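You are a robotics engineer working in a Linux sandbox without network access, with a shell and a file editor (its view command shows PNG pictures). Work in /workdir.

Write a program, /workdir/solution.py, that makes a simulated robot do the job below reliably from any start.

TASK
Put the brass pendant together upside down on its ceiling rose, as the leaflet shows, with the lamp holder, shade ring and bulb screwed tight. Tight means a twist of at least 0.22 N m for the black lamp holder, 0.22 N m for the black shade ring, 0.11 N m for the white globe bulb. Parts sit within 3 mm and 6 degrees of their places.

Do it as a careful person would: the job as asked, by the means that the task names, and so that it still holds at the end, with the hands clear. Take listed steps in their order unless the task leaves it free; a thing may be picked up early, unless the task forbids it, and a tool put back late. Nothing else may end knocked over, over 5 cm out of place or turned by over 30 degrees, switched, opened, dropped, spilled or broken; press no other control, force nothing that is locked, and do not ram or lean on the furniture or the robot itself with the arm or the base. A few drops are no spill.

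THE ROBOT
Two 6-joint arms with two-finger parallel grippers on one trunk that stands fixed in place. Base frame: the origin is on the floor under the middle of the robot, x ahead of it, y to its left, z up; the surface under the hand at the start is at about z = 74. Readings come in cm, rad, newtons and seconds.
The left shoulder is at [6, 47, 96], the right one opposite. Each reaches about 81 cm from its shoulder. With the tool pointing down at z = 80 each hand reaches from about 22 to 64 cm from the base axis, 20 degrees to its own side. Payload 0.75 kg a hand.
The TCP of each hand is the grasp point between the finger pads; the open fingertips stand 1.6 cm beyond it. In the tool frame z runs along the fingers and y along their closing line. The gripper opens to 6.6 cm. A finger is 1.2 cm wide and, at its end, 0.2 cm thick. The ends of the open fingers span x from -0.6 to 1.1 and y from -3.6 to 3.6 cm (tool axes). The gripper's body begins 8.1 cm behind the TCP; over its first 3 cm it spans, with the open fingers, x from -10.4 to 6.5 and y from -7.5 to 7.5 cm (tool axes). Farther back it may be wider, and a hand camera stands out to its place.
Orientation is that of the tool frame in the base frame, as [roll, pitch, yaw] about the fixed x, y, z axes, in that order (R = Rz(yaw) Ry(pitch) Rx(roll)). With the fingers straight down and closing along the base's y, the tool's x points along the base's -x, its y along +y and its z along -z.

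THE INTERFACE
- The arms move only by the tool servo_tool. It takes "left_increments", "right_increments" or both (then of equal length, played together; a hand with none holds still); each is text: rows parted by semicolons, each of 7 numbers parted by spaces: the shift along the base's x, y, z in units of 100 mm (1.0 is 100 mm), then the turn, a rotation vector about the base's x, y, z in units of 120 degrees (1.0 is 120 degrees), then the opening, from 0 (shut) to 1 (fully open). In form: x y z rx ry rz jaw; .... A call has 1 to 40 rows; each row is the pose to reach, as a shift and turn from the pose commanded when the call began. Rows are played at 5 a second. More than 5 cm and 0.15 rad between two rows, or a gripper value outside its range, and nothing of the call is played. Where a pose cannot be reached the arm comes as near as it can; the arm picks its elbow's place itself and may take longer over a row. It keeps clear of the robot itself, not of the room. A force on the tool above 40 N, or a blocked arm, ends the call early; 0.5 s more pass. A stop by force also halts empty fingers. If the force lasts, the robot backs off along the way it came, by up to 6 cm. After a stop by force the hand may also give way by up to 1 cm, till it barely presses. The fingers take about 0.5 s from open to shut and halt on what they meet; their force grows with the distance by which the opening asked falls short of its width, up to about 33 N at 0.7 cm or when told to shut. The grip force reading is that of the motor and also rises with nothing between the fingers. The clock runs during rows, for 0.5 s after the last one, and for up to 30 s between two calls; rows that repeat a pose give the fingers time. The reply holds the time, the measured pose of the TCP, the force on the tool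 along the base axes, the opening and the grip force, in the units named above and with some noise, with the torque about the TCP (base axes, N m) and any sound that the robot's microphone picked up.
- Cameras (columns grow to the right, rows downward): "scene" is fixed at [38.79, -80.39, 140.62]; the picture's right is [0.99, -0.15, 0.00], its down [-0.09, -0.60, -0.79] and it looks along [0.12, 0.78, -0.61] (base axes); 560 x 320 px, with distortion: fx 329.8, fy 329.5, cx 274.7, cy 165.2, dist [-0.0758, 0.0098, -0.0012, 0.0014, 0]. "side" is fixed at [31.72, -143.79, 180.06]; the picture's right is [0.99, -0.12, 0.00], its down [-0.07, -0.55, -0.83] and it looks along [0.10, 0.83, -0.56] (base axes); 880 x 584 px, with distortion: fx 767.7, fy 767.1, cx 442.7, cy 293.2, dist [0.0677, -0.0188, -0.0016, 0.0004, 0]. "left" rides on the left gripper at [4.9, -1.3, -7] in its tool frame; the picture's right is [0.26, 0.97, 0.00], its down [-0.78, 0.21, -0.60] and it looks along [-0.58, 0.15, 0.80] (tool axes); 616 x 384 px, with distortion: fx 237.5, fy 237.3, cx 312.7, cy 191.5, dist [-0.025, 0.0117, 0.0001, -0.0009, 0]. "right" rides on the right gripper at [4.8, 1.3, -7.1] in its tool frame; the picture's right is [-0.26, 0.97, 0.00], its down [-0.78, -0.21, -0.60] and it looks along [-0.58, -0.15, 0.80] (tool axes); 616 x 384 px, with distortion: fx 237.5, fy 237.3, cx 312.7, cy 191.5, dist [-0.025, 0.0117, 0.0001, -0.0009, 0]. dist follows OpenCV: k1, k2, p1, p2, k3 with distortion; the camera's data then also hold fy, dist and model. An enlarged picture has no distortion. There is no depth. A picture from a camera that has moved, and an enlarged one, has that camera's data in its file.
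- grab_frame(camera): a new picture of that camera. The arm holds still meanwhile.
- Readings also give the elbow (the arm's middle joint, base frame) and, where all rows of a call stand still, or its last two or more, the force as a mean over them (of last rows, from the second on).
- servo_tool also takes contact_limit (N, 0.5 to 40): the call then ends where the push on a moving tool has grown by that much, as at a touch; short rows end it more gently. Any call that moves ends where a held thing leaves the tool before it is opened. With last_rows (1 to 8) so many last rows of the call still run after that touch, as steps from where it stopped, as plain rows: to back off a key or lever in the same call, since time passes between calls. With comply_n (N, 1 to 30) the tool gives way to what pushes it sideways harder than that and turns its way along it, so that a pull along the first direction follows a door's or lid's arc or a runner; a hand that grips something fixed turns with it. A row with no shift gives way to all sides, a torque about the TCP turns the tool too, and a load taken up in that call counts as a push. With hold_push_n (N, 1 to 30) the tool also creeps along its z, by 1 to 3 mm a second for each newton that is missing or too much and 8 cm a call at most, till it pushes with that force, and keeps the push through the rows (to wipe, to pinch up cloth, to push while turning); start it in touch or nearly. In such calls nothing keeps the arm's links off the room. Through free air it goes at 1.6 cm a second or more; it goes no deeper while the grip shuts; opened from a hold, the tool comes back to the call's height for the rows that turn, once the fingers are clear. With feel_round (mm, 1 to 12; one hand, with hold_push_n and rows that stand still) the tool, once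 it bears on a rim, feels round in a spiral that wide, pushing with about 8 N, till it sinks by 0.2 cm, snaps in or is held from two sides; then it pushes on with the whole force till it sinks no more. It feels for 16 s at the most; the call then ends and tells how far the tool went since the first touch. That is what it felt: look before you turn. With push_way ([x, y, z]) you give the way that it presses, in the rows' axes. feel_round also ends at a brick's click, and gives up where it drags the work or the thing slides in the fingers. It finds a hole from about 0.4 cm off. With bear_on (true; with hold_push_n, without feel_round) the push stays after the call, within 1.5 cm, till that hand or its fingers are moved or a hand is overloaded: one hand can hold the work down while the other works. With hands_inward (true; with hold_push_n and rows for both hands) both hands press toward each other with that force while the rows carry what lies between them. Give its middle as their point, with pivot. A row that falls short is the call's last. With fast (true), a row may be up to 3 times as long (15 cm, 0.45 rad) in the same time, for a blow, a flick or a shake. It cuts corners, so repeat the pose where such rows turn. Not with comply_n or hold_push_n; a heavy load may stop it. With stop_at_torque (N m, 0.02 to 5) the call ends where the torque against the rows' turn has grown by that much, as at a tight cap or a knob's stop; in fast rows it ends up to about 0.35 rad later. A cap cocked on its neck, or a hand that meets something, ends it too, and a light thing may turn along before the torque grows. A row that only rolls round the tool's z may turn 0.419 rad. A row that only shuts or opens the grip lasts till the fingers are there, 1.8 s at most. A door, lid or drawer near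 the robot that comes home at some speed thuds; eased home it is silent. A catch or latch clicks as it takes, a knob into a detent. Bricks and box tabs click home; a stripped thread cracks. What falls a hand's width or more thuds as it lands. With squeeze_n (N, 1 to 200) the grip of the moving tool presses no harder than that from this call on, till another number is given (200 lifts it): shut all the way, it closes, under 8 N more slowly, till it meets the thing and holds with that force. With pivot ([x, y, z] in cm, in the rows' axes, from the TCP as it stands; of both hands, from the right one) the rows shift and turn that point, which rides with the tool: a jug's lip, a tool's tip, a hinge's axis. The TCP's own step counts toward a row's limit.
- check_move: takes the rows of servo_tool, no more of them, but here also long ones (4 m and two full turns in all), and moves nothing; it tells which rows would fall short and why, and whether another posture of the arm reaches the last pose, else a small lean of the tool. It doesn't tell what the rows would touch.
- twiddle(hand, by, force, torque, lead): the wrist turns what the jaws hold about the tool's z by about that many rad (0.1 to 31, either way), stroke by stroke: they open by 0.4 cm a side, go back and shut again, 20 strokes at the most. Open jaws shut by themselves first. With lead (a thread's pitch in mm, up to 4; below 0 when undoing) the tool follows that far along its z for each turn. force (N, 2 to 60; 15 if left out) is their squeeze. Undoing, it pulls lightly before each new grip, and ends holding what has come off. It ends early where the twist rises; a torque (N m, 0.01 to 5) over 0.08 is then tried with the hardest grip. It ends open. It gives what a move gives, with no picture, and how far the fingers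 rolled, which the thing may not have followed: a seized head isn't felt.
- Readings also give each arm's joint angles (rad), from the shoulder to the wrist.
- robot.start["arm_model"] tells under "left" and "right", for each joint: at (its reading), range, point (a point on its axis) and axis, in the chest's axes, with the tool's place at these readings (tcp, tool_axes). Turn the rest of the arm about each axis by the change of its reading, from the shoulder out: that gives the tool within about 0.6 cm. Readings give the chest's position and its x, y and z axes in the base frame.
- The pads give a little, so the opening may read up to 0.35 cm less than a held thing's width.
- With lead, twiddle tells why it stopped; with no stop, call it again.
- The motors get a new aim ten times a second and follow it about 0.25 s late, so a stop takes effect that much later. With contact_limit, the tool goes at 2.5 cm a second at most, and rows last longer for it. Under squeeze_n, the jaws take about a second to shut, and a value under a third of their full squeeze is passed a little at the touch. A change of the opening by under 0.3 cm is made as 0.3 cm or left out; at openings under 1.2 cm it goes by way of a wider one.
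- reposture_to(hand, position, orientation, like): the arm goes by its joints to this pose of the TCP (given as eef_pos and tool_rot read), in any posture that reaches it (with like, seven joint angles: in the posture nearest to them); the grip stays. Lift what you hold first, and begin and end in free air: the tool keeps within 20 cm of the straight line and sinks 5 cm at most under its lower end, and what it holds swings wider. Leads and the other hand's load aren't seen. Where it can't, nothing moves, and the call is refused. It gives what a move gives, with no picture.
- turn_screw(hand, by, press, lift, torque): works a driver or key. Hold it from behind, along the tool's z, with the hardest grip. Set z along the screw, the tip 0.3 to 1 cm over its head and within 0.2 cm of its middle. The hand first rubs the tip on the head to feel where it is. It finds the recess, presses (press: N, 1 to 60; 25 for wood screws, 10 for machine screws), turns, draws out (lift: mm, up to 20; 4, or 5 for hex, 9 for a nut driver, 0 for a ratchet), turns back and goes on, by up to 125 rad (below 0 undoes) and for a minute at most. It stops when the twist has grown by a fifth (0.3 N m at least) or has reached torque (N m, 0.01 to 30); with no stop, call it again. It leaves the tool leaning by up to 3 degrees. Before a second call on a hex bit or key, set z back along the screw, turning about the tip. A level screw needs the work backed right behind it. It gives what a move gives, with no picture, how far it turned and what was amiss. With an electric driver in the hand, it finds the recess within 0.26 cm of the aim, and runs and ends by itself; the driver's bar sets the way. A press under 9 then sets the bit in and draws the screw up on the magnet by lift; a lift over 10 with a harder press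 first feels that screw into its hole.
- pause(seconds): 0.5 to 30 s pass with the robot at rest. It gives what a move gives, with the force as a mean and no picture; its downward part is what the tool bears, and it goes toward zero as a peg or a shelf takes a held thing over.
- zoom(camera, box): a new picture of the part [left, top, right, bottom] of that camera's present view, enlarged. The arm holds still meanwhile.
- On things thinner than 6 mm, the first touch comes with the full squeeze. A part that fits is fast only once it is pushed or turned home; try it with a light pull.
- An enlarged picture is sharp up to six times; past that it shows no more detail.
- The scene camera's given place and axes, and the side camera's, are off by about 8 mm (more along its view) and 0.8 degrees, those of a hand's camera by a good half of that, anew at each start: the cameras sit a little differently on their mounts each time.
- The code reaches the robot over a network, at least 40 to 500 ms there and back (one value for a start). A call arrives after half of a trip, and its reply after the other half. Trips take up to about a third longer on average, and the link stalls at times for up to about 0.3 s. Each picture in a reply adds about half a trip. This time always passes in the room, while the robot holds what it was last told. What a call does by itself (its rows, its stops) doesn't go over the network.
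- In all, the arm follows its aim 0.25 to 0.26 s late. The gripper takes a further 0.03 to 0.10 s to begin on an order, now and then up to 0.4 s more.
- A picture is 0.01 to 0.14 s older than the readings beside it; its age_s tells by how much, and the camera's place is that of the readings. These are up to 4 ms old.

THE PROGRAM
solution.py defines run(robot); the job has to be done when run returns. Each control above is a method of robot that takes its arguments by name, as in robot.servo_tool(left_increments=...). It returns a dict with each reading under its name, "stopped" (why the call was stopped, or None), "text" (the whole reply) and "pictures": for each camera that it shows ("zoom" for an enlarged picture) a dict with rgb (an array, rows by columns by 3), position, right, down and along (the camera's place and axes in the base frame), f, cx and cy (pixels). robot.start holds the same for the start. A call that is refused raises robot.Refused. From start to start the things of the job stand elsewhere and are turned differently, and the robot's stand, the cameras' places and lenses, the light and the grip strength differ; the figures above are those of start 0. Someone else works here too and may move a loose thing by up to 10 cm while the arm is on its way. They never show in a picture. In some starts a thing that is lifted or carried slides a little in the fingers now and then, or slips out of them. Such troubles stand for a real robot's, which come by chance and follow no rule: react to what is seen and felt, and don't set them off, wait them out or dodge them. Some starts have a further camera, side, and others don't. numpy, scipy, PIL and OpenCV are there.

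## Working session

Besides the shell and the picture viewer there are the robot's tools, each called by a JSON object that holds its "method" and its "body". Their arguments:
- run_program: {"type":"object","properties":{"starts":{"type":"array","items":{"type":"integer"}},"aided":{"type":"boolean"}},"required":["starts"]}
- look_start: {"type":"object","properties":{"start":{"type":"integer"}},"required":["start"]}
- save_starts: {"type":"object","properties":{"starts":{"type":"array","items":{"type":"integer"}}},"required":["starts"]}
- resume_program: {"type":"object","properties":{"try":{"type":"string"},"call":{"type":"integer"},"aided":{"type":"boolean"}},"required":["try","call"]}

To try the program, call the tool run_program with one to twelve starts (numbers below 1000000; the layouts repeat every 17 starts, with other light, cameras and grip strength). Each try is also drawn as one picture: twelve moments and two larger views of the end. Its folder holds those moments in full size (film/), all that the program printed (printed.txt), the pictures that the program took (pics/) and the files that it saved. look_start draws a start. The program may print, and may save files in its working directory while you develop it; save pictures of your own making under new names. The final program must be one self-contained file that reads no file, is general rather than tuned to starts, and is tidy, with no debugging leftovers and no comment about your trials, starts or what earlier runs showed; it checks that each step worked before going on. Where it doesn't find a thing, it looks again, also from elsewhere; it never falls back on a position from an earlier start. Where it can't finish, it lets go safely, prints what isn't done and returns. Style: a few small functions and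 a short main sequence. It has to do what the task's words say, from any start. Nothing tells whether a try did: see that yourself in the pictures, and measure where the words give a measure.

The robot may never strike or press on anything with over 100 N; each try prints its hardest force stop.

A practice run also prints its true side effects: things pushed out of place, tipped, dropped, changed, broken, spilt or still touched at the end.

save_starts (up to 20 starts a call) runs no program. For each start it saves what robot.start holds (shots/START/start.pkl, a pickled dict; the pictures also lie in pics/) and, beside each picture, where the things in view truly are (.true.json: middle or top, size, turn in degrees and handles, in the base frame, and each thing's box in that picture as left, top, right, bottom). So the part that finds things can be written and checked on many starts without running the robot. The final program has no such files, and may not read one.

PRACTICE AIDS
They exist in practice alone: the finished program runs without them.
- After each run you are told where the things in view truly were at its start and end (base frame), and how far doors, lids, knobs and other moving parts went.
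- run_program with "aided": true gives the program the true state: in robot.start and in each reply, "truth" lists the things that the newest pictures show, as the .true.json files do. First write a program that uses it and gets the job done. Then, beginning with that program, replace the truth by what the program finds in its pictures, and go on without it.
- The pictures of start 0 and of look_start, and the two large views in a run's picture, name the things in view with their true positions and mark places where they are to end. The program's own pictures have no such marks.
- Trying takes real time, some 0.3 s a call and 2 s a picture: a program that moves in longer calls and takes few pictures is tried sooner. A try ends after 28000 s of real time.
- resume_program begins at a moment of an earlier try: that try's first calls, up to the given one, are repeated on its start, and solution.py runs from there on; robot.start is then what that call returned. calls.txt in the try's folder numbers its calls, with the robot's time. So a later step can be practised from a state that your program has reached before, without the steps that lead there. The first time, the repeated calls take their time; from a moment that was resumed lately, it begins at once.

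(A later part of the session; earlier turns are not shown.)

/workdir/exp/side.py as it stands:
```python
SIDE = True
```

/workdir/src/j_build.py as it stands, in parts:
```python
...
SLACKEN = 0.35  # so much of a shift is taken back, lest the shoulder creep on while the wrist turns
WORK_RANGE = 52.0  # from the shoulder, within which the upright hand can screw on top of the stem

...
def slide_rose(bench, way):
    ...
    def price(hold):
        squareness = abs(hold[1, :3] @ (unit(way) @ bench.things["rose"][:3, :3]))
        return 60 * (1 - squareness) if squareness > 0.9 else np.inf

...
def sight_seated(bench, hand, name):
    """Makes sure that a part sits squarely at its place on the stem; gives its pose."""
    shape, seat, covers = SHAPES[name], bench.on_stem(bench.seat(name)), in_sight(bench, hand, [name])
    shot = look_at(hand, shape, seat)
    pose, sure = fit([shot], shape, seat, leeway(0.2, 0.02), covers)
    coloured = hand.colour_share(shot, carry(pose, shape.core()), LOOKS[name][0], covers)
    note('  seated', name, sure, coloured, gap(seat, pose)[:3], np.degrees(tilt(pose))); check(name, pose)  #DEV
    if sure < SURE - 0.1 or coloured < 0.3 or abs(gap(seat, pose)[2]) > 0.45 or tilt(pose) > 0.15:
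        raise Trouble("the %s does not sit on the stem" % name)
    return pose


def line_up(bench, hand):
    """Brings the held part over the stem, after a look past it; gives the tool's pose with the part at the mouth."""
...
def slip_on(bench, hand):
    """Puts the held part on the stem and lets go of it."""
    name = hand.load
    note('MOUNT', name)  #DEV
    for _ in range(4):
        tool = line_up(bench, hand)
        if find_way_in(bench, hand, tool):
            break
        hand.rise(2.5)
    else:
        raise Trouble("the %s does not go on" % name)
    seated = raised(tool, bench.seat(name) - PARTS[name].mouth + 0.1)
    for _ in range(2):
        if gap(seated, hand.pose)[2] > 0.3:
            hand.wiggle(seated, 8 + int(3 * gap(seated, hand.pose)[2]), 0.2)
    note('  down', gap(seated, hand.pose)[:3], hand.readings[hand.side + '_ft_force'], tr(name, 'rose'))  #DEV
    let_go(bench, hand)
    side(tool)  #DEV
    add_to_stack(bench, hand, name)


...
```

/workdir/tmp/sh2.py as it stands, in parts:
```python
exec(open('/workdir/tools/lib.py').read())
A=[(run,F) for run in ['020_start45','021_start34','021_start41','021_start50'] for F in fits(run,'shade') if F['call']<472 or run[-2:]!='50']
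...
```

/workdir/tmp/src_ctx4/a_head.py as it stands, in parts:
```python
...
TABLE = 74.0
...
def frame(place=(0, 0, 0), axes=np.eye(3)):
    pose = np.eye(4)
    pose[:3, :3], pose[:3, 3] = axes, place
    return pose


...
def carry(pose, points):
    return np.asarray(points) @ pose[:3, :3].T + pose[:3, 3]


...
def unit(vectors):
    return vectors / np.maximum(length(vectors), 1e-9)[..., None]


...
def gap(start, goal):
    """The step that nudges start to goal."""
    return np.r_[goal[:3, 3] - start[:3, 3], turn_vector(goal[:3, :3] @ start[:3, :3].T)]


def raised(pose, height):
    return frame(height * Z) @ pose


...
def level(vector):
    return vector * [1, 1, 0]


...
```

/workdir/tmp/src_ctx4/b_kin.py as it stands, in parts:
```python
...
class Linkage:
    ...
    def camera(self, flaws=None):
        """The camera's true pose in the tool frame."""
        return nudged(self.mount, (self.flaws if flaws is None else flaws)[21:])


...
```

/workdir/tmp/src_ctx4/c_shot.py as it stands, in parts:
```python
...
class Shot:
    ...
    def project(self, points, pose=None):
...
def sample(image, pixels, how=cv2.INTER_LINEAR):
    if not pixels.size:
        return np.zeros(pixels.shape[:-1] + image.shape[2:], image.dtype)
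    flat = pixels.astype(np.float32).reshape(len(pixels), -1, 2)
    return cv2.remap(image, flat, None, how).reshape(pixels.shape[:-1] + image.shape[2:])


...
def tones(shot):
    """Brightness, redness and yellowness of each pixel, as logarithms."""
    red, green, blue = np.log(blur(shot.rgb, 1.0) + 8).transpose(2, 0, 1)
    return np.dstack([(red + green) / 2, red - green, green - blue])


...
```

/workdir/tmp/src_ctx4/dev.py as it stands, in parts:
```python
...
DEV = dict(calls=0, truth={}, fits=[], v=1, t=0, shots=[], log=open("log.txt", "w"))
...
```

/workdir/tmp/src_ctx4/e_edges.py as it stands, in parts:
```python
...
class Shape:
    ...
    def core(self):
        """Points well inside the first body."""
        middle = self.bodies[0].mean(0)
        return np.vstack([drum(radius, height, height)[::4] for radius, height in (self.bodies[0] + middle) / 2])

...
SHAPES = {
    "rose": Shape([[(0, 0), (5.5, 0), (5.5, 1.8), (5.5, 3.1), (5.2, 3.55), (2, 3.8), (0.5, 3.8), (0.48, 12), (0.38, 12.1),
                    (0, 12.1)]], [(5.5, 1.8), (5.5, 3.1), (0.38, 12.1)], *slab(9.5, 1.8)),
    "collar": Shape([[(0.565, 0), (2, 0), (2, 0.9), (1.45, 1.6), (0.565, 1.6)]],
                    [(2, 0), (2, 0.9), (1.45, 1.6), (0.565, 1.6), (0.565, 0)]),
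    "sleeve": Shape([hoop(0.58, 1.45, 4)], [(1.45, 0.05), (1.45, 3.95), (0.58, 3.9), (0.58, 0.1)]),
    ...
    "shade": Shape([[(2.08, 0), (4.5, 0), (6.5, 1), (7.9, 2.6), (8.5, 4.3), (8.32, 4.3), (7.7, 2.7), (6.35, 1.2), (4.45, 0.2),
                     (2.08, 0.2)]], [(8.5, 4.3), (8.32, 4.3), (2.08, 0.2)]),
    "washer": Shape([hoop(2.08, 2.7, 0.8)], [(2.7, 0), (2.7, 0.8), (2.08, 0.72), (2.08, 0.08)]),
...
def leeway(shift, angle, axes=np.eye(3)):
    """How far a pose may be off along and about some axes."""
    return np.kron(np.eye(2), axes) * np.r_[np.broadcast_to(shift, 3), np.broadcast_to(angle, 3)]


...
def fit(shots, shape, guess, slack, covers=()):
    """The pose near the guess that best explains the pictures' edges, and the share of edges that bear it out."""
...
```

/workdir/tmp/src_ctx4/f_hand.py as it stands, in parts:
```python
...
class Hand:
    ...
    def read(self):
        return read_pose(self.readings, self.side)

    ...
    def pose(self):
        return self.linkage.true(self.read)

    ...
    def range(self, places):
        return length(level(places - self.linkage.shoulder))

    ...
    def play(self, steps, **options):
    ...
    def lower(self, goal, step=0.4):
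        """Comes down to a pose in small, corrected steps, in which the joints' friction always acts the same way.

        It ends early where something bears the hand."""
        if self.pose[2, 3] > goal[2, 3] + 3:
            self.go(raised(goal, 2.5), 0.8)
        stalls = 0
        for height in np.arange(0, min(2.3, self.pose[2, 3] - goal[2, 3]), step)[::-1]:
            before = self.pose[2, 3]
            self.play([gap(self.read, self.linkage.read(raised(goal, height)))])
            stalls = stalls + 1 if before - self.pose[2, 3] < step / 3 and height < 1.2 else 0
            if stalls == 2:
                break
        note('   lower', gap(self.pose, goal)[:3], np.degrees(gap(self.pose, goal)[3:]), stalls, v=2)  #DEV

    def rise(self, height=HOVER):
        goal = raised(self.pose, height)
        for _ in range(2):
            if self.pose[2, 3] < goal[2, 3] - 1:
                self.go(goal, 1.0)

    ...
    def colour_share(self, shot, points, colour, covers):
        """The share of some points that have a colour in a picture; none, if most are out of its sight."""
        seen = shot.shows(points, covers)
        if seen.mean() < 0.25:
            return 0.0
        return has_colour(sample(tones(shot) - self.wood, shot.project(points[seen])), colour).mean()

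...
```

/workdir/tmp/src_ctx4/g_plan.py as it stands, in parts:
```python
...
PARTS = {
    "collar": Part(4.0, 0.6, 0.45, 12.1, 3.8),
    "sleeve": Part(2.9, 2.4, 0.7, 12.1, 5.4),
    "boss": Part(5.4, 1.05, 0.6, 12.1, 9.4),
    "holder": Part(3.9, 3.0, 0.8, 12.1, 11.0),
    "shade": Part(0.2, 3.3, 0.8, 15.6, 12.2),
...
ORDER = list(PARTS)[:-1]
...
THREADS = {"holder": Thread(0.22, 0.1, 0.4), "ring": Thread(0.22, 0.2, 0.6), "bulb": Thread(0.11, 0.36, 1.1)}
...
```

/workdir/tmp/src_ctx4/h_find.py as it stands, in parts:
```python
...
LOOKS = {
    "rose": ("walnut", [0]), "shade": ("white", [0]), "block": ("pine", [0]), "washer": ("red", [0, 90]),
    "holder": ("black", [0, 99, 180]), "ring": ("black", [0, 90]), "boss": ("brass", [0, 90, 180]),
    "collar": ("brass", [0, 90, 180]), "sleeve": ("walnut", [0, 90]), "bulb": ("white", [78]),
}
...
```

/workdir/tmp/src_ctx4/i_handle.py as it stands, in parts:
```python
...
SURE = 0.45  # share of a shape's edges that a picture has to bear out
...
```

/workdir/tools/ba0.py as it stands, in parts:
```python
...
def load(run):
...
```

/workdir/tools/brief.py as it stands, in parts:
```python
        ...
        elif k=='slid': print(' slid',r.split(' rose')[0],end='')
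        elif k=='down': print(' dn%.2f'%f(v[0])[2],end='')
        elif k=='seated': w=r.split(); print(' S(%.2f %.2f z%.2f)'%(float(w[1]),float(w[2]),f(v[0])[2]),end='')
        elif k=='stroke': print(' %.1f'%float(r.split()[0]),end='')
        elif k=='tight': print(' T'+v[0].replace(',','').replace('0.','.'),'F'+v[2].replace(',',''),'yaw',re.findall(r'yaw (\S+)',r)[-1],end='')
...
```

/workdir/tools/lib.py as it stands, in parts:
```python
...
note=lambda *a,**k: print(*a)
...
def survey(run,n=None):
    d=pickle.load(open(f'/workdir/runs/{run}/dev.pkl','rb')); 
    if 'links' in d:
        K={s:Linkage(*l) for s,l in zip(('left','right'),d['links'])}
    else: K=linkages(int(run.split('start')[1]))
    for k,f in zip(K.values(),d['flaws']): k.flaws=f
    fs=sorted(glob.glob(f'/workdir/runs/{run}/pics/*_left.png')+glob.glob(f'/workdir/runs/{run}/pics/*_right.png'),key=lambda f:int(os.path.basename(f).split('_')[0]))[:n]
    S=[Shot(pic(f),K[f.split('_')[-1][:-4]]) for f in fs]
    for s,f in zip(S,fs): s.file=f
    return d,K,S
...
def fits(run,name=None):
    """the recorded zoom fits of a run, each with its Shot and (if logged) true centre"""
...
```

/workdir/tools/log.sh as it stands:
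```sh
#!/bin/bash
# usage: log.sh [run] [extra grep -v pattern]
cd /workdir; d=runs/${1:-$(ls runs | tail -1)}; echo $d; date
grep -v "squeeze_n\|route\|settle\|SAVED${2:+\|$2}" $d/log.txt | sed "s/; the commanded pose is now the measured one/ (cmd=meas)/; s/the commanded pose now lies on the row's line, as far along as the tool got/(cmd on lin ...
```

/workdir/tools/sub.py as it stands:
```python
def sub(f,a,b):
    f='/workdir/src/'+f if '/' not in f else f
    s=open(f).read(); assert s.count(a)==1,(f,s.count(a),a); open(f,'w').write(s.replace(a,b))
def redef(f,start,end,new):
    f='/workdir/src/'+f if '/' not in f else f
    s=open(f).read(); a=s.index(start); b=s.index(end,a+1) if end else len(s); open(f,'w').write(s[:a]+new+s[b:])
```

```bash
cd /workdir && python3 - <<'E'
import sys; sys.path.insert(0,'tools')
from sub import *
sub('e_edges.py','[(8.5, 4.3), (8.32, 4.3), (2.08, 0.2)]','[(8.38, 4.2), (2.08, 0.2)]')
redef('f_hand.py','        stalls = 0\n','    def rise(','''        trace = []  #DEV
        for height in np.arange(0, min(2.3, self.pose[2, 3] - goal[2, 3]), step)[::-1]:
            before, aim = self.pose[2, 3], raised(goal, height)
            self.play([gap(self.read, self.linkage.read(aim))])
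            trace.append(self.pose[2, 3] - aim[2, 3])  #DEV
            if height < 0.9 and self.pose[2, 3] > max(before - step / 3, aim[2, 3] + 1.7 * step):
                break
        note('   lower', gap(self.pose, goal)[:3], np.degrees(gap(self.pose, goal)[3:]), np.array(trace), v=2)  #DEV

''')
sub('j_build.py','''    for _ in range(4):
        tool = line_up(bench, hand)
        if find_way_in''','''    for shift in RETRIES:
        tool = line_up(bench, hand)
        tool = frame(shift * unit(level(gap(tool @ hand.linkage.camera(), tool @ hand.hold)[:3]))) @ tool
        if find_way_in''')
sub('j_build.py','''WORK_RANGE = 52.0''','''RETRIES = (0, 0.2, -0.2, 0)  # shifts along the line of sight, in which the camera judges least well
WORK_RANGE = 52.0''')
sub('j_build.py','return 60 * (1 - squareness) if','return 200 * (1 - squareness) if')
E
cat > tmp/ab.py <<'E'
exec(open('/workdir/tools/lib.py').read())
class H: colour_share=Hand.colour_share
for run in sys.argv[1:]:
    d=pickle.load(open(f'/workdir/runs/{run}/dev.pkl','rb')); seen=set(); print(run)
    for F in fits(run):
        n=F['name']
        if F['kind']!='seated': continue
        S=F['shot']; h=H(); h.wood=d['hands'][int(S.linkage.shoulder[1]<0)][3]
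        cs=lambda m,p,cov:h.colour_share(S,carry(p,SHAPES[m].core()),LOOKS[m][0],cov)
        out='  %s q%.2f c%.2f'%(n,F['q'],cs(n,F['pose'],F['cov']))
        if n=='sleeve':
            P=carry(F['pose'],SHAPES[n].core()); t=sample(tones(S)-h.wood,S.project(P)); out+=str(np.percentile(t,[10,50,90],axis=0).T).replace('\n','')
        if n!='bulb':
            m=ORDER[ORDER.index(n)+1]; g=F['guess'].copy(); g[2,3]=TABLE+PARTS[m].seat+(THREADS[m].run if m in THREADS else 0); cov=F['cov']+[(SHAPES[n],F['pose'])]
            p,q=fit([S],SHAPES[m],g,leeway(.2,.02),cov); out+='   absent %s q%.2f c%.2f'%(m,q,cs(m,p,cov))+str(gap(g,p)[:3])
        print(out)
E
python3 tmp/ab.py 020_start45 021_start41 021_start50
```

```text
020_start45
  collar q0.69 c0.96   absent sleeve q0.38 c0.16[-0.01 -0.04 -0.04]
  sleeve q0.83 c0.39[[-1.43 -1.23 -0.77] [ 0.05  0.11  0.25] [-0.14 -0.01  0.38]]   absent boss q0.19 c0.17[ 0.11 -0.08 -0.03]
  boss q0.73 c0.98   absent holder q0.25 c0.00[ 0.22 -0.13  0.16]
  holder q0.80 c0.81   absent shade q0.00 c0.00[0. 0. 0.]
  holder q0.78 c0.90   absent shade q0.00 c0.00[0. 0. 0.]
  holder q0.81 c0.89   absent shade q0.65 c0.00[ 0.05  0.06 -0.04]
  holder q0.79 c0.92   absent shade q0.49 c0.00[ 0.1   0.09 -0.06]
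  shade q0.78 c1.00   absent washer q0.30 c0.00[-0.03 -0.21 -0.23]
  washer q0.76 c1.00   absent ring q0.33 c0.10[-0.26  0.07 -0.49]
  ring q0.75 c1.00   absent bulb q0.24 c0.63[-0.1   0.15  0.1 ]
  ring q0.70 c0.94   absent bulb q0.20 c0.62[ 0.   -0.07 -0.03]
  ring q0.73 c0.97   absent bulb q0.25 c0.60[-0.11 -0.07 -0.12]
  ring q0.71 c1.00   absent bulb q0.28 c0.66[-0.13 -0.09 -0.05]
  bulb q0.78 c0.98
  bulb q0.80 c0.99
  bulb q0.79 c0.96
  bulb q0.81 c0.96
021_start41
  collar q0.69 c0.94   absent sleeve q0.30 c0.08[-0.   -0.03 -0.13]
  sleeve q0.80 c0.31[[-1.69 -1.49 -0.78] [-0.01  0.34  0.38] [-0.16  0.27  0.36]]   absent boss q0.17 c0.00[0.02 0.08 0.01]
  boss q0.89 c0.94   absent holder q0.13 c0.00[-0.11  0.02  0.1 ]
  holder q0.81 c0.96   absent shade q0.00 c0.00[0. 0. 0.]
  holder q0.79 c0.86   absent shade q0.00 c0.02[0. 0. 0.]
  holder q0.75 c0.86   absent shade q0.69 c0.02[ 0.16 -0.03 -0.06]
  holder q0.76 c0.87   absent shade q0.67 c0.00[ 0.15  0.04 -0.02]
  shade q0.78 c1.00   absent washer q0.25 c0.00[0.38 0.02 0.19]
  washer q0.77 c0.96   absent ring q0.39 c0.00[-0.02 -0.06 -0.47]
  ring q0.73 c0.94   absent bulb q0.26 c0.76[-0.11  0.08 -0.09]
  ring q0.72 c0.87   absent bulb q0.18 c0.68[-0.01 -0.04 -0.13]
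  ring q0.71 c0.96   absent bulb q0.23 c0.68[-0.16 -0.12 -0.18]
  ring q0.71 c0.93   absent bulb q0.18 c0.73[-0.04  0.03 -0.03]
  bulb q0.74 c1.00
  bulb q0.82 c1.00
  bulb q0.82 c1.00
  bulb q0.83 c1.00
021_start50
  collar q0.66 c0.96   absent sleeve q0.33 c0.13[-0.03  0.06 -0.11]
  sleeve q0.81 c0.47[[-1.41 -1.09 -0.8 ] [ 0.06  0.12  0.28] [-0.12  0.    0.32]]   absent boss q0.17 c0.12[-0.02 -0.01  0.09]
  boss q0.93 c1.00   absent holder q0.33 c0.00[-0.42 -0.3   0.07]
  holder q0.72 c0.82   absent shade q0.00 c0.14[0. 0. 0.]
  holder q0.80 c0.85   absent shade q0.00 c0.00[0. 0. 0.]
  holder q0.82 c0.77   absent shade q0.58 c0.00[ 0.04  0.06 -0.05]
  holder q0.82 c0.83   absent shade q0.58 c0.00[ 0.13 -0.02 -0.04]
  shade q0.81 c0.98   absent washer q0.27 c0.00[ 0.31 -0.08  0.17]
  washer q0.72 c1.00   absent ring q0.38 c0.00[-0.16 -0.08  0.01]
  ring q0.76 c0.97   absent bulb q0.27 c0.70[-0.1  -0.1  -0.02]
  ring q0.73 c0.88   absent bulb q0.31 c0.62[-0.18 -0.09 -0.12]
  ring q0.71 c0.93   absent bulb q0.20 c0.65[-0.12 -0.13 -0.07]
  ring q0.72 c0.93   absent bulb q0.26 c0.71[-0.08  0.   -0.03]
  bulb q0.77 c1.00
  bulb q0.83 c0.99
  bulb q0.81 c0.99
  bulb q0.83 c0.99
```

```bash
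cd /workdir && python3 - <<'E'
import sys; sys.path.insert(0,'tools')
from sub import *
sub('j_build.py','if sure < SURE - 0.1 or coloured < 0.3 or','if sure < SURE + 0.05 or coloured < 0.15 or')
E
tools/build.sh exp/base.py exp/side.py
```

```text
1666 solution.py
```

{"method": "run_program", "body": {"starts": [2,3,35,38,44,48], "aided": true}}

```text
start 2: the program ran to its end; ended at 1421 s after 978 calls; force stops 0; side effects: none; picture: runs/022_start2/film.png
truly, at the start (base frame, cm): pendant ceiling rose middle [50.2, -21.5, 80.0], turned -178.0 degrees; small brass collar middle [41.4, -1.9, 74.8], turned -153.0 degrees; walnut sleeve middle [61.2, 15.7, 76.0], turned 124.0 degrees; wide brass boss middle [61.8, 0.6, 74.8], turned -96.0 degrees; brass dome shade middle [51.1, -49.3, 76.1], turned 81.0 degrees; red heat washer middle [34.5, -31.7, 74.4], turned -105.0 degrees; black lamp holder middle [34.1, -16.6, 76.3], turned -78.0 degrees; black shade ring middle [36.4, -46.8, 74.6], turned -70.0 degrees; white globe bulb middle [38.9, 20.6, 76.0], turned 85.0 degrees; bulb block middle [52.0, 16.0, 75.0], turned -90.0 degrees
truly, at the end (base frame, cm): pendant ceiling rose middle [49.8, -21.3, 80.0], turned 177.0 degrees; small brass collar middle [49.8, -21.3, 78.6], turned 174.0 degrees; walnut sleeve middle [49.8, -21.3, 81.4], turned 62.0 degrees; wide brass boss middle [49.8, -21.3, 84.2], turned 138.0 degrees; brass dome shade middle [49.8, -21.3, 88.3], turned 121.0 degrees; red heat washer middle [49.7, -21.3, 86.9], turned -75.0 degrees; black lamp holder middle [49.8, -21.3, 87.3], turned -106.0 degrees; black shade ring middle [49.8, -21.3, 87.9], turned -156.0 degrees; white globe bulb middle [49.8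, -21.3, 91.4], turned 145.0 degrees
Setback: no hand gets at the boss
Setback: the boss has been moved
Setback: the shade does not sit in the fingers as it should
Setback: the ring does not come tight
The pendant is built and screwed tight.

start 3: the program ran to its end; ended at 1132 s after 718 calls; force stops 0; side effects: none; picture: runs/022_start3/film.png
truly, at the start (base frame, cm): pendant ceiling rose middle [48.2, -14.6, 80.0], turned -88.0 degrees; small brass collar middle [59.5, 7.6, 74.8], turned -21.0 degrees; walnut sleeve middle [33.6, 1.3, 76.0], turned -39.0 degrees; wide brass boss middle [31.8, 10.2, 74.8], turned -140.0 degrees; brass dome shade middle [64.6, -39.6, 76.1], turned -176.0 degrees; red heat washer middle [46.2, -37.1, 74.4], turned -111.0 degrees; black lamp holder middle [45.5, 5.5, 76.3], turned -125.0 degrees; black shade ring middle [33.5, -40.7, 74.6], turned 166.0 degrees; white globe bulb middle [45.7, 24.5, 76.0], turned 47.0 degrees; bulb block middle [52.0, 16.0, 75.0], turned -90.0 degrees
truly, at the end (base frame, cm): pendant ceiling rose middle [46.4, -16.1, 80.0], turned -89.0 degrees; small brass collar middle [46.4, -16.0, 78.6], turned -8.0 degrees; walnut sleeve middle [46.3, -16.1, 81.4], turned -52.0 degrees; wide brass boss middle [46.3, -16.1, 84.2], turned -173.0 degrees; brass dome shade middle [46.4, -16.2, 88.3], turned -166.0 degrees; red heat washer middle [46.4, -16.2, 86.9], turned -147.0 degrees; black lamp holder middle [46.4, -16.1, 87.3], turned -168.0 degrees; black shade ring middle [46.4, -16.1, 87.9], turned 130.0 degrees; white globe bulb middle [46.4, -16.1, 91.4], turned -59.0 degrees
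Setback: the collar slipped out of the fingers
The pendant is built and screwed tight.

start 35: the program ran to its end; ended at 928 s after 631 calls; force stops 0; side effects: none; picture: runs/022_start35/film.png
truly, at the start (base frame, cm): pendant ceiling rose middle [40.5, -13.4, 80.0], turned -124.0 degrees; small brass collar middle [40.0, 24.6, 74.8], turned 105.0 degrees; walnut sleeve middle [40.9, 7.5, 76.0], turned 5.0 degrees; wide brass boss middle [27.0, 12.5, 74.8], turned -171.0 degrees; brass dome shade middle [53.4, -41.9, 76.1], turned -107.0 degrees; red heat washer middle [36.7, -34.2, 74.4], turned 60.0 degrees; black lamp holder middle [38.6, 15.3, 76.3], turned -44.0 degrees; black shade ring middle [34.6, -45.1, 74.6], turned 94.0 degrees; white globe bulb middle [58.3, 30.0, 76.0], turned 61.0 degrees; bulb block middle [54.2, 22.7, 75.0], turned -73.0 degrees
truly, at the end (base frame, cm): pendant ceiling rose middle [40.2, -13.3, 80.0], turned -132.0 degrees; small brass collar middle [40.2, -13.3, 78.6], turned -175.0 degrees; walnut sleeve middle [40.2, -13.3, 81.4], turned -5.0 degrees; brass dome shade middle [40.3, -13.4, 88.3], turned -79.0 degrees; red heat washer middle [40.2, -13.4, 86.9], turned 60.0 degrees; black lamp holder middle [40.2, -13.3, 87.3], turned -101.0 degrees; black shade ring middle [40.2, -13.3, 87.9], turned 121.0 degrees; white globe bulb middle [40.2, -13.3, 91.4], turned 113.0 degrees
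The pendant is built and screwed tight.

start 38: the program ran to its end; ended at 1027 s after 669 calls; force stops 0; side effects: none; picture: runs/022_start38/film.png
truly, at the start (base frame, cm): pendant ceiling rose middle [50.0, -17.2, 80.0], turned 89.0 degrees; small brass collar middle [63.1, 13.4, 74.8], turned -59.0 degrees; walnut sleeve middle [38.4, 1.4, 76.0], turned 156.0 degrees; wide brass boss middle [38.4, 18.8, 74.8], turned -169.0 degrees; brass dome shade middle [54.7, -49.4, 76.1], turned 116.0 degrees; red heat washer middle [29.6, -21.8, 74.4], turned -177.0 degrees; black lamp holder middle [50.3, 2.7, 76.3], turned 43.0 degrees; black shade ring middle [35.0, -53.4, 74.6], turned -179.0 degrees; white globe bulb middle [49.8, 23.6, 76.0], turned -63.0 degrees; bulb block middle [52.0, 16.0, 75.0], turned -90.0 degrees
truly, at the end (base frame, cm): pendant ceiling rose middle [49.8, -17.5, 80.0], turned 87.0 degrees; small brass collar middle [49.7, -17.5, 78.6], turned -92.0 degrees; walnut sleeve middle [49.8, -17.6, 81.4], turned 143.0 degrees; wide brass boss middle [49.8, -17.5, 84.2], turned 157.0 degrees; brass dome shade middle [49.6, -17.5, 88.3], turned -177.0 degrees; red heat washer middle [49.8, -17.6, 86.9], turned -171.0 degrees; black lamp holder middle [49.8, -17.5, 87.3], turned 12.0 degrees; black shade ring middle [49.8, -17.5, 87.9], turned 82.0 degrees; white globe bulb middle [49.8, -17.5, 91.4], turned -154.0 degrees
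The pendant is built and screwed tight.

start 44: the program ran to its end; ended at 1307 s after 749 calls; force stops 0; side effects: none; picture: runs/022_start44/film.png
truly, at the start (base frame, cm): pendant ceiling rose middle [51.5, -1.8, 80.0], turned -76.0 degrees; small brass collar middle [53.8, 34.6, 74.8], turned -80.0 degrees; walnut sleeve middle [31.3, -8.2, 76.0], turned 168.0 degrees; wide brass boss middle [55.8, 15.8, 74.8], turned -137.0 degrees; brass dome shade middle [52.4, -25.8, 76.1], turned 109.0 degrees; red heat washer middle [34.8, -24.9, 74.4], turned -93.0 degrees; black lamp holder middle [34.1, 9.8, 76.3], turned -123.0 degrees; black shade ring middle [36.2, -32.7, 74.6], turned -97.0 degrees; white globe bulb middle [35.2, 19.7, 76.0], turned 40.0 degrees; bulb block middle [52.0, 26.0, 75.0], turned -90.0 degrees
truly, at the end (base frame, cm): pendant ceiling rose middle [37.1, -7.2, 80.0], turned -75.0 degrees; small brass collar middle [37.0, -7.1, 78.6], turned -110.0 degrees; walnut sleeve middle [37.0, -7.1, 81.4], turned -179.0 degrees; wide brass boss middle [37.1, -7.1, 84.2], turned -162.0 degrees; brass dome shade middle [37.1, -7.3, 88.3], turned 111.0 degrees; red heat washer middle [37.1, -7.3, 86.9], turned -14.0 degrees; black lamp holder middle [37.1, -7.2, 87.3], turned -153.0 degrees; black shade ring middle [37.1, -7.2, 87.9], turned -128.0 degrees; white globe bulb middle [37.1, -7.2, 91.4], turned 91.0 degrees; bulb block middle [52.0, 26.0, 75.0], turned -90.0 degrees
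Setback: the sleeve has been moved
Setback: the rose is not where it was
The pendant is built and screwed tight.

start 48: the program ran to its end; ended at 1099 s after 646 calls; force stops 0; side effects: none; picture: runs/022_start48/film.png
truly, at the start (base frame, cm): pendant ceiling rose middle [51.6, -1.8, 80.0], turned -90.0 degrees; small brass collar middle [36.4, 22.6, 74.8], turned 45.0 degrees; walnut sleeve middle [36.7, 5.8, 76.0], turned 66.0 degrees; wide brass boss middle [54.9, 43.1, 74.8], turned 58.0 degrees; brass dome shade middle [55.6, -27.5, 76.1], turned 167.0 degrees; red heat washer middle [38.3, -19.8, 74.4], turned -88.0 degrees; black lamp holder middle [43.9, 25.2, 76.3], turned -164.0 degrees; black shade ring middle [35.0, -28.6, 74.6], turned -112.0 degrees; white globe bulb middle [32.9, 11.8, 76.0], turned -179.0 degrees; bulb block middle [52.0, 31.0, 75.0], turned -90.0 degrees
truly, at the end (base frame, cm): pendant ceiling rose middle [35.6, -7.2, 80.0], turned -96.0 degrees; small brass collar middle [35.5, -7.2, 78.6], turned -94.0 degrees; walnut sleeve middle [35.6, -7.1, 81.4], turned 131.0 degrees; wide brass boss middle [35.6, -7.2, 84.2], turned 6.0 degrees; brass dome shade middle [35.5, -7.3, 88.3], turned -171.0 degrees; red heat washer middle [35.5, -7.2, 86.9], turned -62.0 degrees; black lamp holder middle [35.6, -7.2, 87.3], turned 129.0 degrees; black shade ring middle [35.6, -7.2, 87.9], turned -130.0 degrees; white globe bulb middle [35.6, -7.2, 91.4], turned 118.0 degrees; bulb block middle [52.0, 31.0, 75.0], turned -90.0 degrees
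The pendant is built and screwed tight.
```

```bash
cd /workdir && sed -i "s/elif k=='seated': w=r.split(); print(' S(%.2f %.2f z%.2f)'%(float(w\[1\]),float(w\[2\]),f(v\[0\])\[2\]),end='')/elif k=='seated': w=r.split(); print(' S(%.2f %.2f z%.2f)'%(float(w[1]),float(w[2]),f(v[0])[2]) if float(w[1])<.66 or float(w[2])<.3 or abs(f(v[0])[2])>.2 else '',end='')/; s/print(' %.1f'%float(r.split()\[0\]),end='')/print(' %.0f'%float(r.split()[0]),end='')/; s/print(' dn%.2f'%f(v\[0\])\[2\],end='')/print(' dn%.2f'%f(v[0])[2] if abs(f(v[0])[2])>.25 else '',end='')/" tools/brief.py && python3 tools/brief.py 022
```

```text
== 022_start2
54 collar:R12 d[0.04 -0.09 -0.75] S(0.64 0.92 z-0.09)
92 sleeve:L22
123 sleeve:R0 d[0.17 0.02 -0.62]
!! 162 no hand gets at the boss
211 boss:L50
243 boss:R0
!! 248 the boss has been moved
296 boss:R0 d[0.15 0.15 0.12] d[0.06 -0.07 -0.57]
332 holder:R0 d[0.04 -0.2 -0.] d[0.17 0.06 0.16] <<STOP:stopped in row 3 (right hand): it sank and bears again, or is hel>> d[0.19 0.05 -0.4] d[0.25 0.06 -0.35] d[-0.1 -0.05 -0.61] 5 10 15 20 25 25 T[.28 .31 .32 .4] F[3.8 0.0 19.4] yaw -180.0
456 shade:R0
!! 471 the shade does not sit in the fingers as it should
534 shade:R0 d[0. 0.01 -0.68]
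573 washer:R0 d[0.05 -0.06 -0.6]
611 ring:R0 d[0.03 -0.05 -0.75] 5 10 11 T[.05 .09 .05 .08 .09 .06 .07 .02 .06 .03 .05 .05 .08 .05 .05 .03 .08 .11 .06 .05] F[6.9 3.5 19.2] yaw 178.0
!! 728 the ring does not come tight 16 21 T[.3 .4 .33] F[-3.3 -2.8 14.5] yaw 177.0
832 bulb:L0
864 bulb:R-29 d[0.05 -0.01 -0.62] 5 10 15 19 T[.19 .17 .16 .16 .17 .22 .15 .21 .2 .22] F[-5.4 -3.2 6.3] yaw 177.0
== 022_start3
54 rose:R0 slid [11.2, 8.6, 1.2] 0.99
71 collar:L31 <<STOP:stopped in row 4 (left hand): the held thing left the tool; the c>>
!! 88 the collar slipped out of the fingers
140 collar:L31
170 collar:R0 d[-0.04 0.04 0.24] d[-0.13 -0. -0.17] feel d[0. -0.01 -5.96]
207 sleeve:R0 d[0.05 -0.08 -0.66]
246 boss:R12 d[-0. 0.02 -0.59]
284 holder:R22 d[0.06 0.05 -0.75] 5 10 15 20 25 25 T[.19 .21 .19 .25 .25 .33 .35 .43] F[3.3 1.7 18.5] yaw -89.0
397 shade:R0 d[0.12 -0.19 -0.77]
436 washer:R0 d[0.04 -0.06 -0.71]
475 ring:R0 d[-0.01 -0.04 -0.67] 5 10 15 19 T[.21 .27 .31 .35 .38] F[1.2 0.4 18.8] yaw -89.0
579 bulb:L0
610 bulb:R-25 d[-0.03 -0.13 -0.64] 5 10 15 19 T[.24 .22 .22] F[-2.4 -1.7 7.6] yaw -89.0
== 022_start35
54 collar:L40 d[0.12 -0.24 -0.19] d[-0.18 0.29 -2.07]
97 sleeve:R22 d[-0.06 -0.04 -0.69]
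136 boss:R22 d[0.1 -0.03 -0.74]
174 holder:R40 d[0.01 0.03 -0.72] 5 10 15 20 25 26 T[.24 .27 .38 .45] F[0.0 -2.2 19.9] yaw -130.0
293 shade:R0 d[0.05 0.15 0.24] d[0.07 -0. -0.16] d[0.14 -0. -0.78]
345 washer:R0 d[0.02 0.02 -0.62]
382 ring:R0 d[0.04 0.05 -0.73] 5 10 15 19 S(0.62 0.93 z0.04) T[.22 .25 .21 .1 .28 .26 .3 .33 .35 .42] F[3.2 3.4 14.7] yaw -132.0
486 bulb:L-17
519 bulb:L-31 d[0.02 0.04 -0.53] 5 10 15 19 T[.17 .19 .24] F[-0.1 -1.4 6.6] yaw -132.0
== 022_start38
54 collar:L31
84 collar:R0 d[0.02 0. 0.29] d[-0.14 0.06 0.26] feel d[0.04 0.02 -7.06]
121 sleeve:R12 d[0.01 0.01 -0.63] S(0.77 0.28 z-0.16)
159 boss:L0
190 boss:R0 d[0.11 0.05 0.26] d[-0.06 0.07 0.18] <<STOP:stopped in row 3 (right hand): it sank and bears again, or is hel>> d[0.09 0.02 -2.78]
226 holder:R22 d[0. -0.01 -0.64] 5 10 15 20 25 25 T[.32 .38 .43] F[2.6 0.0 20.0] yaw 88.0
343 shade:R0 d[0.09 -0.01 -0.75]
382 washer:R0 d[0.06 -0.07 -0.79]
421 ring:R0 d[-0.01 0.03 -0.5] 5 10 15 20 20 T[.34 .33 .38] F[3.8 2.2 7.4] yaw 88.0
520 bulb:L0
551 bulb:R-29 d[0.18 0.08 -0.22] d[-0.04 -0.01 -0.65] 5 10 15 19 T[.1 .17 .14 .18 .16 .24 .18 .2] F[-0.4 -0.8 6.9] yaw 87.0
== 022_start44
54 sleeve:R0
!! 57 the sleeve has been moved
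107 sleeve:R0
136 rose:L31 slid [12.9, -1.7, -0.3] 1.01
!! 155 the rose is not where it was
203 rose:R0 slid [10.2, 8.4, 0.9] 0.99
220 collar:L22 d[0.06 -0.12 -0.3] d[-0.28 0.27 -2.2] dn0.29
262 sleeve:R0 d[0. -0.05 -0.77]
301 boss:L22 d[-0.06 -0.05 0.63] d[0.07 0.01 -0.23] <<STOP:stopped in row 3 (left hand): it sank and bears again, or is held>> d[0.21 -0.3 -1.71] dn0.80
339 holder:R22 d[-0.04 -0.05 -0.7] 5 10 15 20 25 25 T[.29 .31 .35 .33 .33] F[2.5 3.0 19.7] yaw -75.0
458 shade:R0 d[-0.02 0.05 -0.7]
497 washer:R0 d[-0.01 0.03 -0.78]
537 ring:R0 d[-0.12 -0.12 -0.92] 5 10 15 19 T[.18 .25 .26 .33 .4 .41] F[2.5 2.3 14.6] yaw -75.0
635 bulb:L-22 d[-0.02 -0.17 -0.25] d[0.01 0.05 -0.63] 5 10 15 19 T[.16 .19 .2 .18 .23] F[2.1 3.7 10.5] yaw -75.0
== 022_start48
54 sleeve:L0
84 rose:L31 slid [13.5, -2.0, 0.6] 0.99 ERR rose [0.11 1.33 -0.]
102 rose:R0 slid [9.5, 10.8, 0.2] 0.96
120 collar:L-22 d[0.05 -0.04 -0.56]
161 sleeve:L-22 d[-0.05 0.03 -0.83]
200 boss:L22 d[0.01 0.13 -0.65]
237 holder:L22 d[0.03 -0.01 -0.69] 5 10 15 20 25 25 T[.25 .2 .17 .19 .29 .33 .38 .34] F[-2.0 -2.7 13.5] yaw -95.0
351 shade:R0 d[-0.06 -0.09 -0.58]
390 washer:R-22 d[-0.11 0.05 0.46] d[-0.15 0.01 0.16] feel d[-0.16 -0.17 -3.1]
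426 ring:R0 d[0.03 0.07 -0.51] 5 10 15 19 T[.15 .17 .23 .27 .29 .32 .26 .34 .4 .4] F[-1.7 -3.1 15.1] yaw -95.0
528 bulb:L-31 d[0.08 -0.14 -0.28] d[-0.04 -0.09 -0.81] dn-0.26 5 10 15 19 T[.17 .18 .26] F[1.4 2.1 9.3] yaw -96.0
```

```bash
cd /workdir; for r in 022_start3 022_start38 022_start44 022_start48 022_start35; do echo $r; grep -B1 -h " depth" runs/$r/log.txt | grep -A1 lower | grep -v '^--' | sed 's/  */ /g; s/yaw[^|]*//g; s/0\././g' | paste - - | sed 's/\[[0-9]* [0-9]*s\] depth//' | cut -c1-250 | head -${N:-8}; done
```

```text
022_start3
[199 366s] lower [ .05 -.03 -.99] [-.31 .32 -.24] [.08 .12 .16 .28 .49]	 [-.04 .04 .24] [-7.1, -6.0, -1.2] collar [46.5, -15.8, 87.3] | rose [46.5, -15.9, 8.0] 
[240 426s] lower [-.04 .09 -.09] [-.15 .12 -.05] [ .72 .17 .15 . -.08 -.07 .11 -.06 .08 .09]	 [ .05 -.08 -.66] [2.5, 1.5, 3.4] sleeve [46.5, -16.0, 87.6] | rose [46.5, -15.9, 8.0] 
[278 474s] lower [-. -.02 -.15] [-.12 -.22 -.03] [-.01 .26 .47 .39 .07 -.12 .04 .14 .09 .15]	 [-. .02 -.59] [1.1, 1.0, 1.9] boss [46.4, -15.8, 86.4] | rose [46.5, -15.9, 8.0] 
[316 518s] lower [-.05 -.05 -. ] [-.02 .18 .16] [-. .19 .26 .51 .19 .01 .15 .08 .31 . ]	 [ .06 .05 -.75] [.3, -1.2, 8.9] holder [46.5, -15.9, 87.7] | rose [46.5, -15.9, 8.0] 
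[469 751s] lower [-.04 .05 -.04] [.05 .03 .29] [ .23 .05 .11 -.11 .01 -.04 -.1 .09 .06 .04]	 [ .04 -.06 -.71] [.7, -.5, 2.3] washer [46.6, -15.9, 89.3] | rose [46.5, -15.9, 8.0] 
[507 798s] lower [ .02 .04 -.08] [.15 .06 .12] [-.06 -.07 -.04 .08 -.2 -.02 .18 .1 .08 .08]	 [-.01 -.04 -.67] [2.0, .6, 2.3] ring [46.5, -16.0, 89.5] | rose [46.5, -15.9, 8.0] 
[646 1013s] lower [ .02 .15 -.11] [-.2 -.17 .11] [-.01 .06 .22 -.05 -.05 -.1 -.02 .16 .37 .11]	 [-.03 -.13 -.64] [-.3, -2.6, 7.3] bulb [46.4, -16.0, 92.5] | rose [46.4, -16.0, 8.0] 
022_start38
[113 205s] lower [-.01 . -1.04] [-.08 .42 .05] [-.09 .02 .22 .3 .54]	 [.02 . .29] [.1, .9, -1.5] collar [49.9, -17.2, 87.3] | rose [5.0, -17.2, 8.0] 
[153 262s] lower [-.01 -.01 -.12] [-.07 -.04 -.19] [ .04 .18 .15 .4 .46 .19 .14 -.15 .09 .12]	 [ .01 .01 -.63] [-.4, -.7, 1.4] sleeve [49.8, -17.3, 87.7] | rose [5.0, -17.2, 8.0] 
[219 350s] lower [-.1 -.03 -1.01] [-.43 .4 -.2 ] [-.01 .24 .06 .27 .51]	 [.11 .05 .26] [1.2, 1.3, -.5] boss [5.0, -17.2, 87.2] | rose [49.9, -17.2, 8.0] 
[258 400s] lower [-.01 .03 -.11] [-.19 -.15 -.01] [-.04 .21 .22 .46 .5 .17 -.02 -.01 .07 .11]	 [ . -.01 -.64] [.4, -.8, 5.4] holder [49.8, -17.3, 87.8] | rose [49.9, -17.2, 8.0] 
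[414 634s] lower [-.06 .08 .04] [-.17 -.04 -.08] [ .37 .43 .33 .46 -.07 -.29 -.13 .02 -.04 -.04]	 [ .06 -.07 -.79] [4.9, 3.6, 2.1] washer [5.0, -17.4, 89.2] | rose [49.9, -17.2, 8.0] 
[453 683s] lower [ .03 -.02 -.25] [-.2 .32 .15] [ .05 .11 -.42 -.32 -.19 -.03 .26 .19 .17 .25]	 [-.01 .03 -.5 ] [3.1, 2.9, 2.5] ring [49.9, -17.2, 89.6] | rose [49.9, -17.2, 8.0] 
[587 892s] lower [-.11 -.08 -.53] [ .05 .71 -.04] [ .46 .58 .12 -.02 -.06 .13 -.12 .13 .25 .53]	 [ .18 .08 -.22] [-3.2, -.1, 1.2] bulb [5.0, -17.3, 92.9] | rose [49.8, -17.4, 8.0] 
022_start44
[254 488s] lower [-.06 .1 -.45] [.32 .16 .25] [ .09 .12 -.09 .02 .12 .26 -.04 .06 .29 .45]	 [ .06 -.12 -.3 ] [-.3, 2.5, 7.8] collar [37.4, -7.0, 86.7] | rose [37.3, -6.9, 8.0] 
[295 552s] lower [-. .04 .02] [.29 .03 .04] [-.06 .18 -. .17 .43 .62 .22 .08 -.22 -.02]	 [ . -.05 -.77] [-.1, -1.2, 2.4] sleeve [37.2, -6.8, 87.4] | rose [37.2, -6.8, 8.0] 
[330 604s] lower [ .07 .04 -1.39] [.32 .2 .42] [-.08 .28 .25 .34 .34 .64]	 [-.06 -.05 .63] [-3.3, 6.5, .5] boss [37.2, -6.9, 87.7] | rose [37.2, -6.8, 8.0] 
[374 683s] lower [ .04 .06 -.05] [-.13 .02 -.44] [ .01 .06 .24 .5 .26 .26 .09 -.05 -.04 .05]	 [-.04 -.05 -.7 ] [-5.2, -4.1, 4.3] holder [37.2, -6.9, 87.7] | rose [37.2, -6.9, 8.0] 
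[531 940s] lower [ .01 -.03 .03] [ .07 .15 -.28] [ .17 .17 -.1 -.13 .09 .16 .05 -.08 -.04 -.03]	 [-.01 .03 -.78] [.8, 1.2, 1.2] washer [37.2, -7.0, 89.2] | rose [37.1, -7.0, 8.0] 
[569 991s] lower [.11 .11 .18] [ .41 -.34 .13] [-.03 .23 -.34 -.14 .11 .06 .08 .29 -.01 -.18]	 [-.12 -.12 -.92] [-4.7, -6.2, -1.3] ring [37.0, -7.1, 89.2] | rose [37.1, -7.0, 8.0] 
[669 1163s] lower [ .01 .1 -.5 ] [ .78 -.11 -.11] [ .03 .14 .22 .1 -.01 -.01 -.21 .08 .25 .5 ]	 [-.02 -.17 -.25] [-.3, 2.0, 8.8] bulb [37.1, -7.3, 92.9] | rose [37.1, -7.1, 8.0] 
022_start48
[155 280s] lower [-.05 .04 -.19] [ .05 .1 -.19] [ .22 .09 -.07 -.14 .09 .02 .1 -.31 -.11 .19]	 [ .05 -.04 -.56] [-1.5, 1.7, .9] collar [35.8, -6.7, 86.4] | rose [35.7, -6.6, 8.0] 
[194 335s] lower [ .04 -.02 .08] [-.04 -.11 -.06] [ .02 .23 .08 -.24 -.02 .09 .11 .28 .07 -.08]	 [-.05 .03 -.83] [3.2, -4.7, 1.9] sleeve [35.7, -6.6, 87.3] | rose [35.7, -6.7, 8.0] 
[231 389s] lower [-.01 -.12 -.1 ] [-.23 -.02 .04] [-.08 .17 .18 .42 .51 .55 .1 ]	 [ .01 .13 -.65] [-3.3, 5.0, .5] boss [35.7, -6.5, 86.4] | rose [35.7, -6.6, 8.0] 
[269 439s] lower [-.02 -.01 -.06] [.24 .1 .26] [-.1 .1 .35 .68 .55 .31 -.06 .12 .33 .06]	 [ .03 -.01 -.69] [-2.3, 4.3, 3.8] holder [35.7, -6.6, 87.7] | rose [35.7, -6.6, 8.0] 
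[419 695s] lower [ .11 -.04 -1.21] [-.43 .16 -.31] [.03 .22 .06 .08 .21 .46]	 [-.11 .05 .46] [-2.2, -3.4, -.3] washer [35.6, -6.7, 9.5] | rose [35.7, -6.7, 8.0] 
[457 767s] lower [-.03 -.06 -.24] [-.23 -.16 -.34] [ .33 -.13 .07 -.05 .09 -.2 -.09 -.07 .06 .24]	 [ .03 .07 -.51] [-.7, -.1, 3.6] ring [35.6, -6.9, 89.6] | rose [35.5, -7.0, 8.0] 
[562 946s] lower [-.07 .09 -.47] [ .52 .15 -.23] [-.05 .26 .27 .16 -.16 -.35 . .32 .26 .47]	 [ .08 -.14 -.28] [.3, 1.0, 6.3] bulb [35.6, -7.1, 93.0] | rose [35.5, -7.0, 8.0] 
022_start35
[89 162s] lower [-.11 .2 -.55] [.86 .36 .21] [ .59 .88 .12 .23 .11 -.16 -.14 .1 .34 .55]	 [ .12 -.24 -.19] [-.1, -.5, 9.3] collar [4.5, -13.6, 86.7] | rose [4.5, -13.4, 8.0] 
[130 221s] lower [ .06 .04 -.05] [ .09 -.02 -.05] [-.02 .29 .22 .44 .37 -.04 .04 .05]	 [-.06 -.04 -.69] [.9, -.4, 2.4] sleeve [4.3, -13.3, 87.4] | rose [4.4, -13.3, 8.0] 
[168 265s] lower [-.09 .03 -.01] [-.09 .35 .17] [-.03 .16 .2 .42 .43 .17 -.11 -.02 -.02 .01]	 [ .1 -.03 -.74] [.8, .5, 2.5] boss [4.5, -13.4, 86.2] | rose [4.4, -13.3, 8.0] 
[205 306s] lower [-. -.02 -.03] [-.12 .07 .14] [ .08 .42 .45 .18 .06 -.05 .08 .15 .03]	 [ .01 .03 -.72] [-2.5, -2.1, 5.8] holder [4.4, -13.3, 87.7] | rose [4.4, -13.3, 8.0] 
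[376 554s] lower [-.02 -.01 -.13] [-.12 .1 -.05] [ .2 -.05 -.18 -. .25 -.09 -.27 -.17 .04 .13]	 [ .02 .02 -.62] [2.2, 2.5, 1.4] washer [4.4, -13.0, 89.4] | rose [4.3, -13.0, 8.0] 
[414 598s] lower [-.04 -.05 -.02] [-.23 -.07 -.06] [ .31 .13 -.15 .05 .1 -.04 -.17 -.23 -.02 .02]	 [ .04 .05 -.73] [1.0, .3, 2.6] ring [4.4, -12.9, 89.4] | rose [4.3, -13.0, 8.0] 
[554 802s] lower [ .02 -.02 -.22] [-.21 .34 -.02] [ .49 .49 .15 .27 .56 .25 -.07 .04 .09 .22]	 [ .02 .04 -.53] [.5, -2.0, 2.5] bulb [4.2, -13.3, 92.7] | rose [4.2, -13.3, 8.0] 
```

```bash
cd /workdir && cat > tools/part.sh <<'E'
#!/bin/bash
# part.sh RUN FROM TO
W=${W:-230} /workdir/tools/log.sh $1 "lookout\|reposture\|calib\|stop_at" | awk -F'[][ ]' -v a=$2 -v b=$3 '$2>=a && $2<=b && /^\[/'
E
chmod +x tools/part.sh; tools/part.sh 022_start44 147 204 | grep -v "truth [^r]"; tools/part.sh 022_start48 95 107;  tools/part.sh 022_start2 162 162; tools/part.sh 022_start2 211 211 | grep -v truth; tools/part.sh 022_start2 456 490; W=250 tools/log.sh 022_start2 | awk -F'[][ ]' '$2>=655 && $2<=690'; ls runs/022_start2/fit_047* runs/022_start44/fit_015* runs/022_start48/fit_010*
```

```text
[148 303s] lower [-0.06 -0.14 0.23] [-0.01 0. -0.27] [-0.09 -0.49 0.06 0.36 0.08 -0.23]
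[151 312s] slid [12.9, -1.7, -0.3] 1.01 rose [41.9, -3.6, 80.1] yaw -73.0 tilt 0
[155 316s] TROUBLE the rose is not where it was
[203 403s] vs truth rose [-0.02 -0.03 0.06] tilt 0.0/0
[203 403s] vs truth ring [ 0. -0.09 -0. ] tilt 0.0/0
[203 403s] track [36.4 -6.6 74.01] []
[203 403s] TAKE rose right [39.16 -4.91 80.21] z [-0. 0. -1.] x [ 0.48 -0.88 -0. ]
[95 184s] lower [ 0.14 -0.08 0.22] [-0.16 -0.19 0.27] [-0.39 -0.02 -0.09 0.29 0.16 -0.22]
[98 193s] slid [13.5, -2.0, 0.6] 0.99 rose [40.4, -3.0, 80.1] yaw -93.0 tilt 0
[102 197s] vs truth rose [ 0.11 1.33 -0. ] tilt 0.0/0
[102 197s] track [35.2 -5.4 73.95] []
[102 197s] TAKE rose right [37.64 -2.88 80.15] z [-0. 0. -1.] x [ 0.67 -0.74 -0. ]
[162 247s] seated sleeve 0.794 0.41 [-0.02 -0. -0.12] 0.134
[162 247s] vs truth sleeve [-0.02 0.17 -0.09] tilt 0.1/0
[162 247s] FETCH boss inf
[162 247s] TROUBLE no hand gets at the boss
[211 326s] FETCH boss inf
[211 326s] handy left 0.697 [32.8 -1.8 74. ]
[211 326s] TAKE boss left [61.19 0.97 75.88] z [ 0.67 -0.37 -0.64] x [-0.56 0.31 -0.77]
[456 712s] seated holder 0.773 0.815 [ 0.01 0.05 -0.12] 0.361
[456 712s] vs truth holder [-0.04 0.14 -0.11] tilt 0.4/0
[456 712s] FETCH shade 1.201
[456 712s] TAKE shade right [ 52.33 -40.89 78.05] z [-0.04 -0.32 -0.95] x [-0.99 0.12 -0. ]
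[460 717s] vs truth shade [-0.03 0.06 -0.05] tilt 0.0/0
[467 724s] lower [ 0.14 0.02 -0.1 ] [ 0.03 -0.28 -0.09] [-0.03 0.27 0.14 -0.12 -0.09 0.1 ]
[471 727s] TROUBLE the shade does not sit in the fingers as it should
[480 738s] lower [0.17 0.04 0.08] [ 0.01 -0.29 0.12] [-0.16 0.02 0.34 0.25 0.05 -0.08]
[658 967s] lower [-0. 0.03 0.17] [ 0.6 -0.35 0.53] [ 0.07 0.04 -0.01 -0.04 0.02 -0.17]
[665 974s] regrip [0.22 0.14 0.15] [0.89 0.4 ]
[667 982s] > right {'stop_at_torque': 0.1} [49.8, -21.63, 90.06] F [1.1, 0.7, -0.2] M [-0.05, 0.16, 0.02] open 5.19 6.4
[667 982s] stroke 4.98 0.02 ring [49.7, -21.7, 88.4] yaw -8.0 tilt 0 | rose [49.7, -21.7, 80.0] yaw 180.0 tilt 0
[674 991s] regrip [-0.17 -0.03 -0.25] [-0.59 -0.04]
[676 1000s] > right {'stop_at_torque': 0.1} [49.43, -22.21, 89.53] F [-5.5, -3.8, 3.2] M [0.02, 0.04, 0.04] open 5.37 6.6
[676 1000s] stroke 9.967 0.04 ring [49.5, -22.0, 88.2] yaw 66.0 tilt 0 | rose [49.5, -22.0, 80.0] yaw 179.0 tilt 0
[683 1010s] regrip [ 0.3 0.05 -0.08] [0.51 0.16]
[685 1015s] > right {'stop_at_torque': 0.1} STOP:row 7 (right hand): the torque grew by the amount asked (cmd=meas) [50.1, -22.97, 89.47] F [-2.6, -1.7, 0.1] M [0.15, -0.1, -0.13] open 4.64 5.7
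[685 1015s] stroke 11.255 -0.13 ring [49.9, -21.3, 88.2] yaw 71.0 tilt 0 | rose [49.9, -21.3, 80.0] yaw 178.0 tilt 0
runs/022_start2/fit_0471_shade_41.jpg
runs/022_start44/fit_0155_rose_7.jpg
runs/022_start48/fit_0102_rose_7.jpg
runs/022_start48/fit_0108_rose_8.jpg
```

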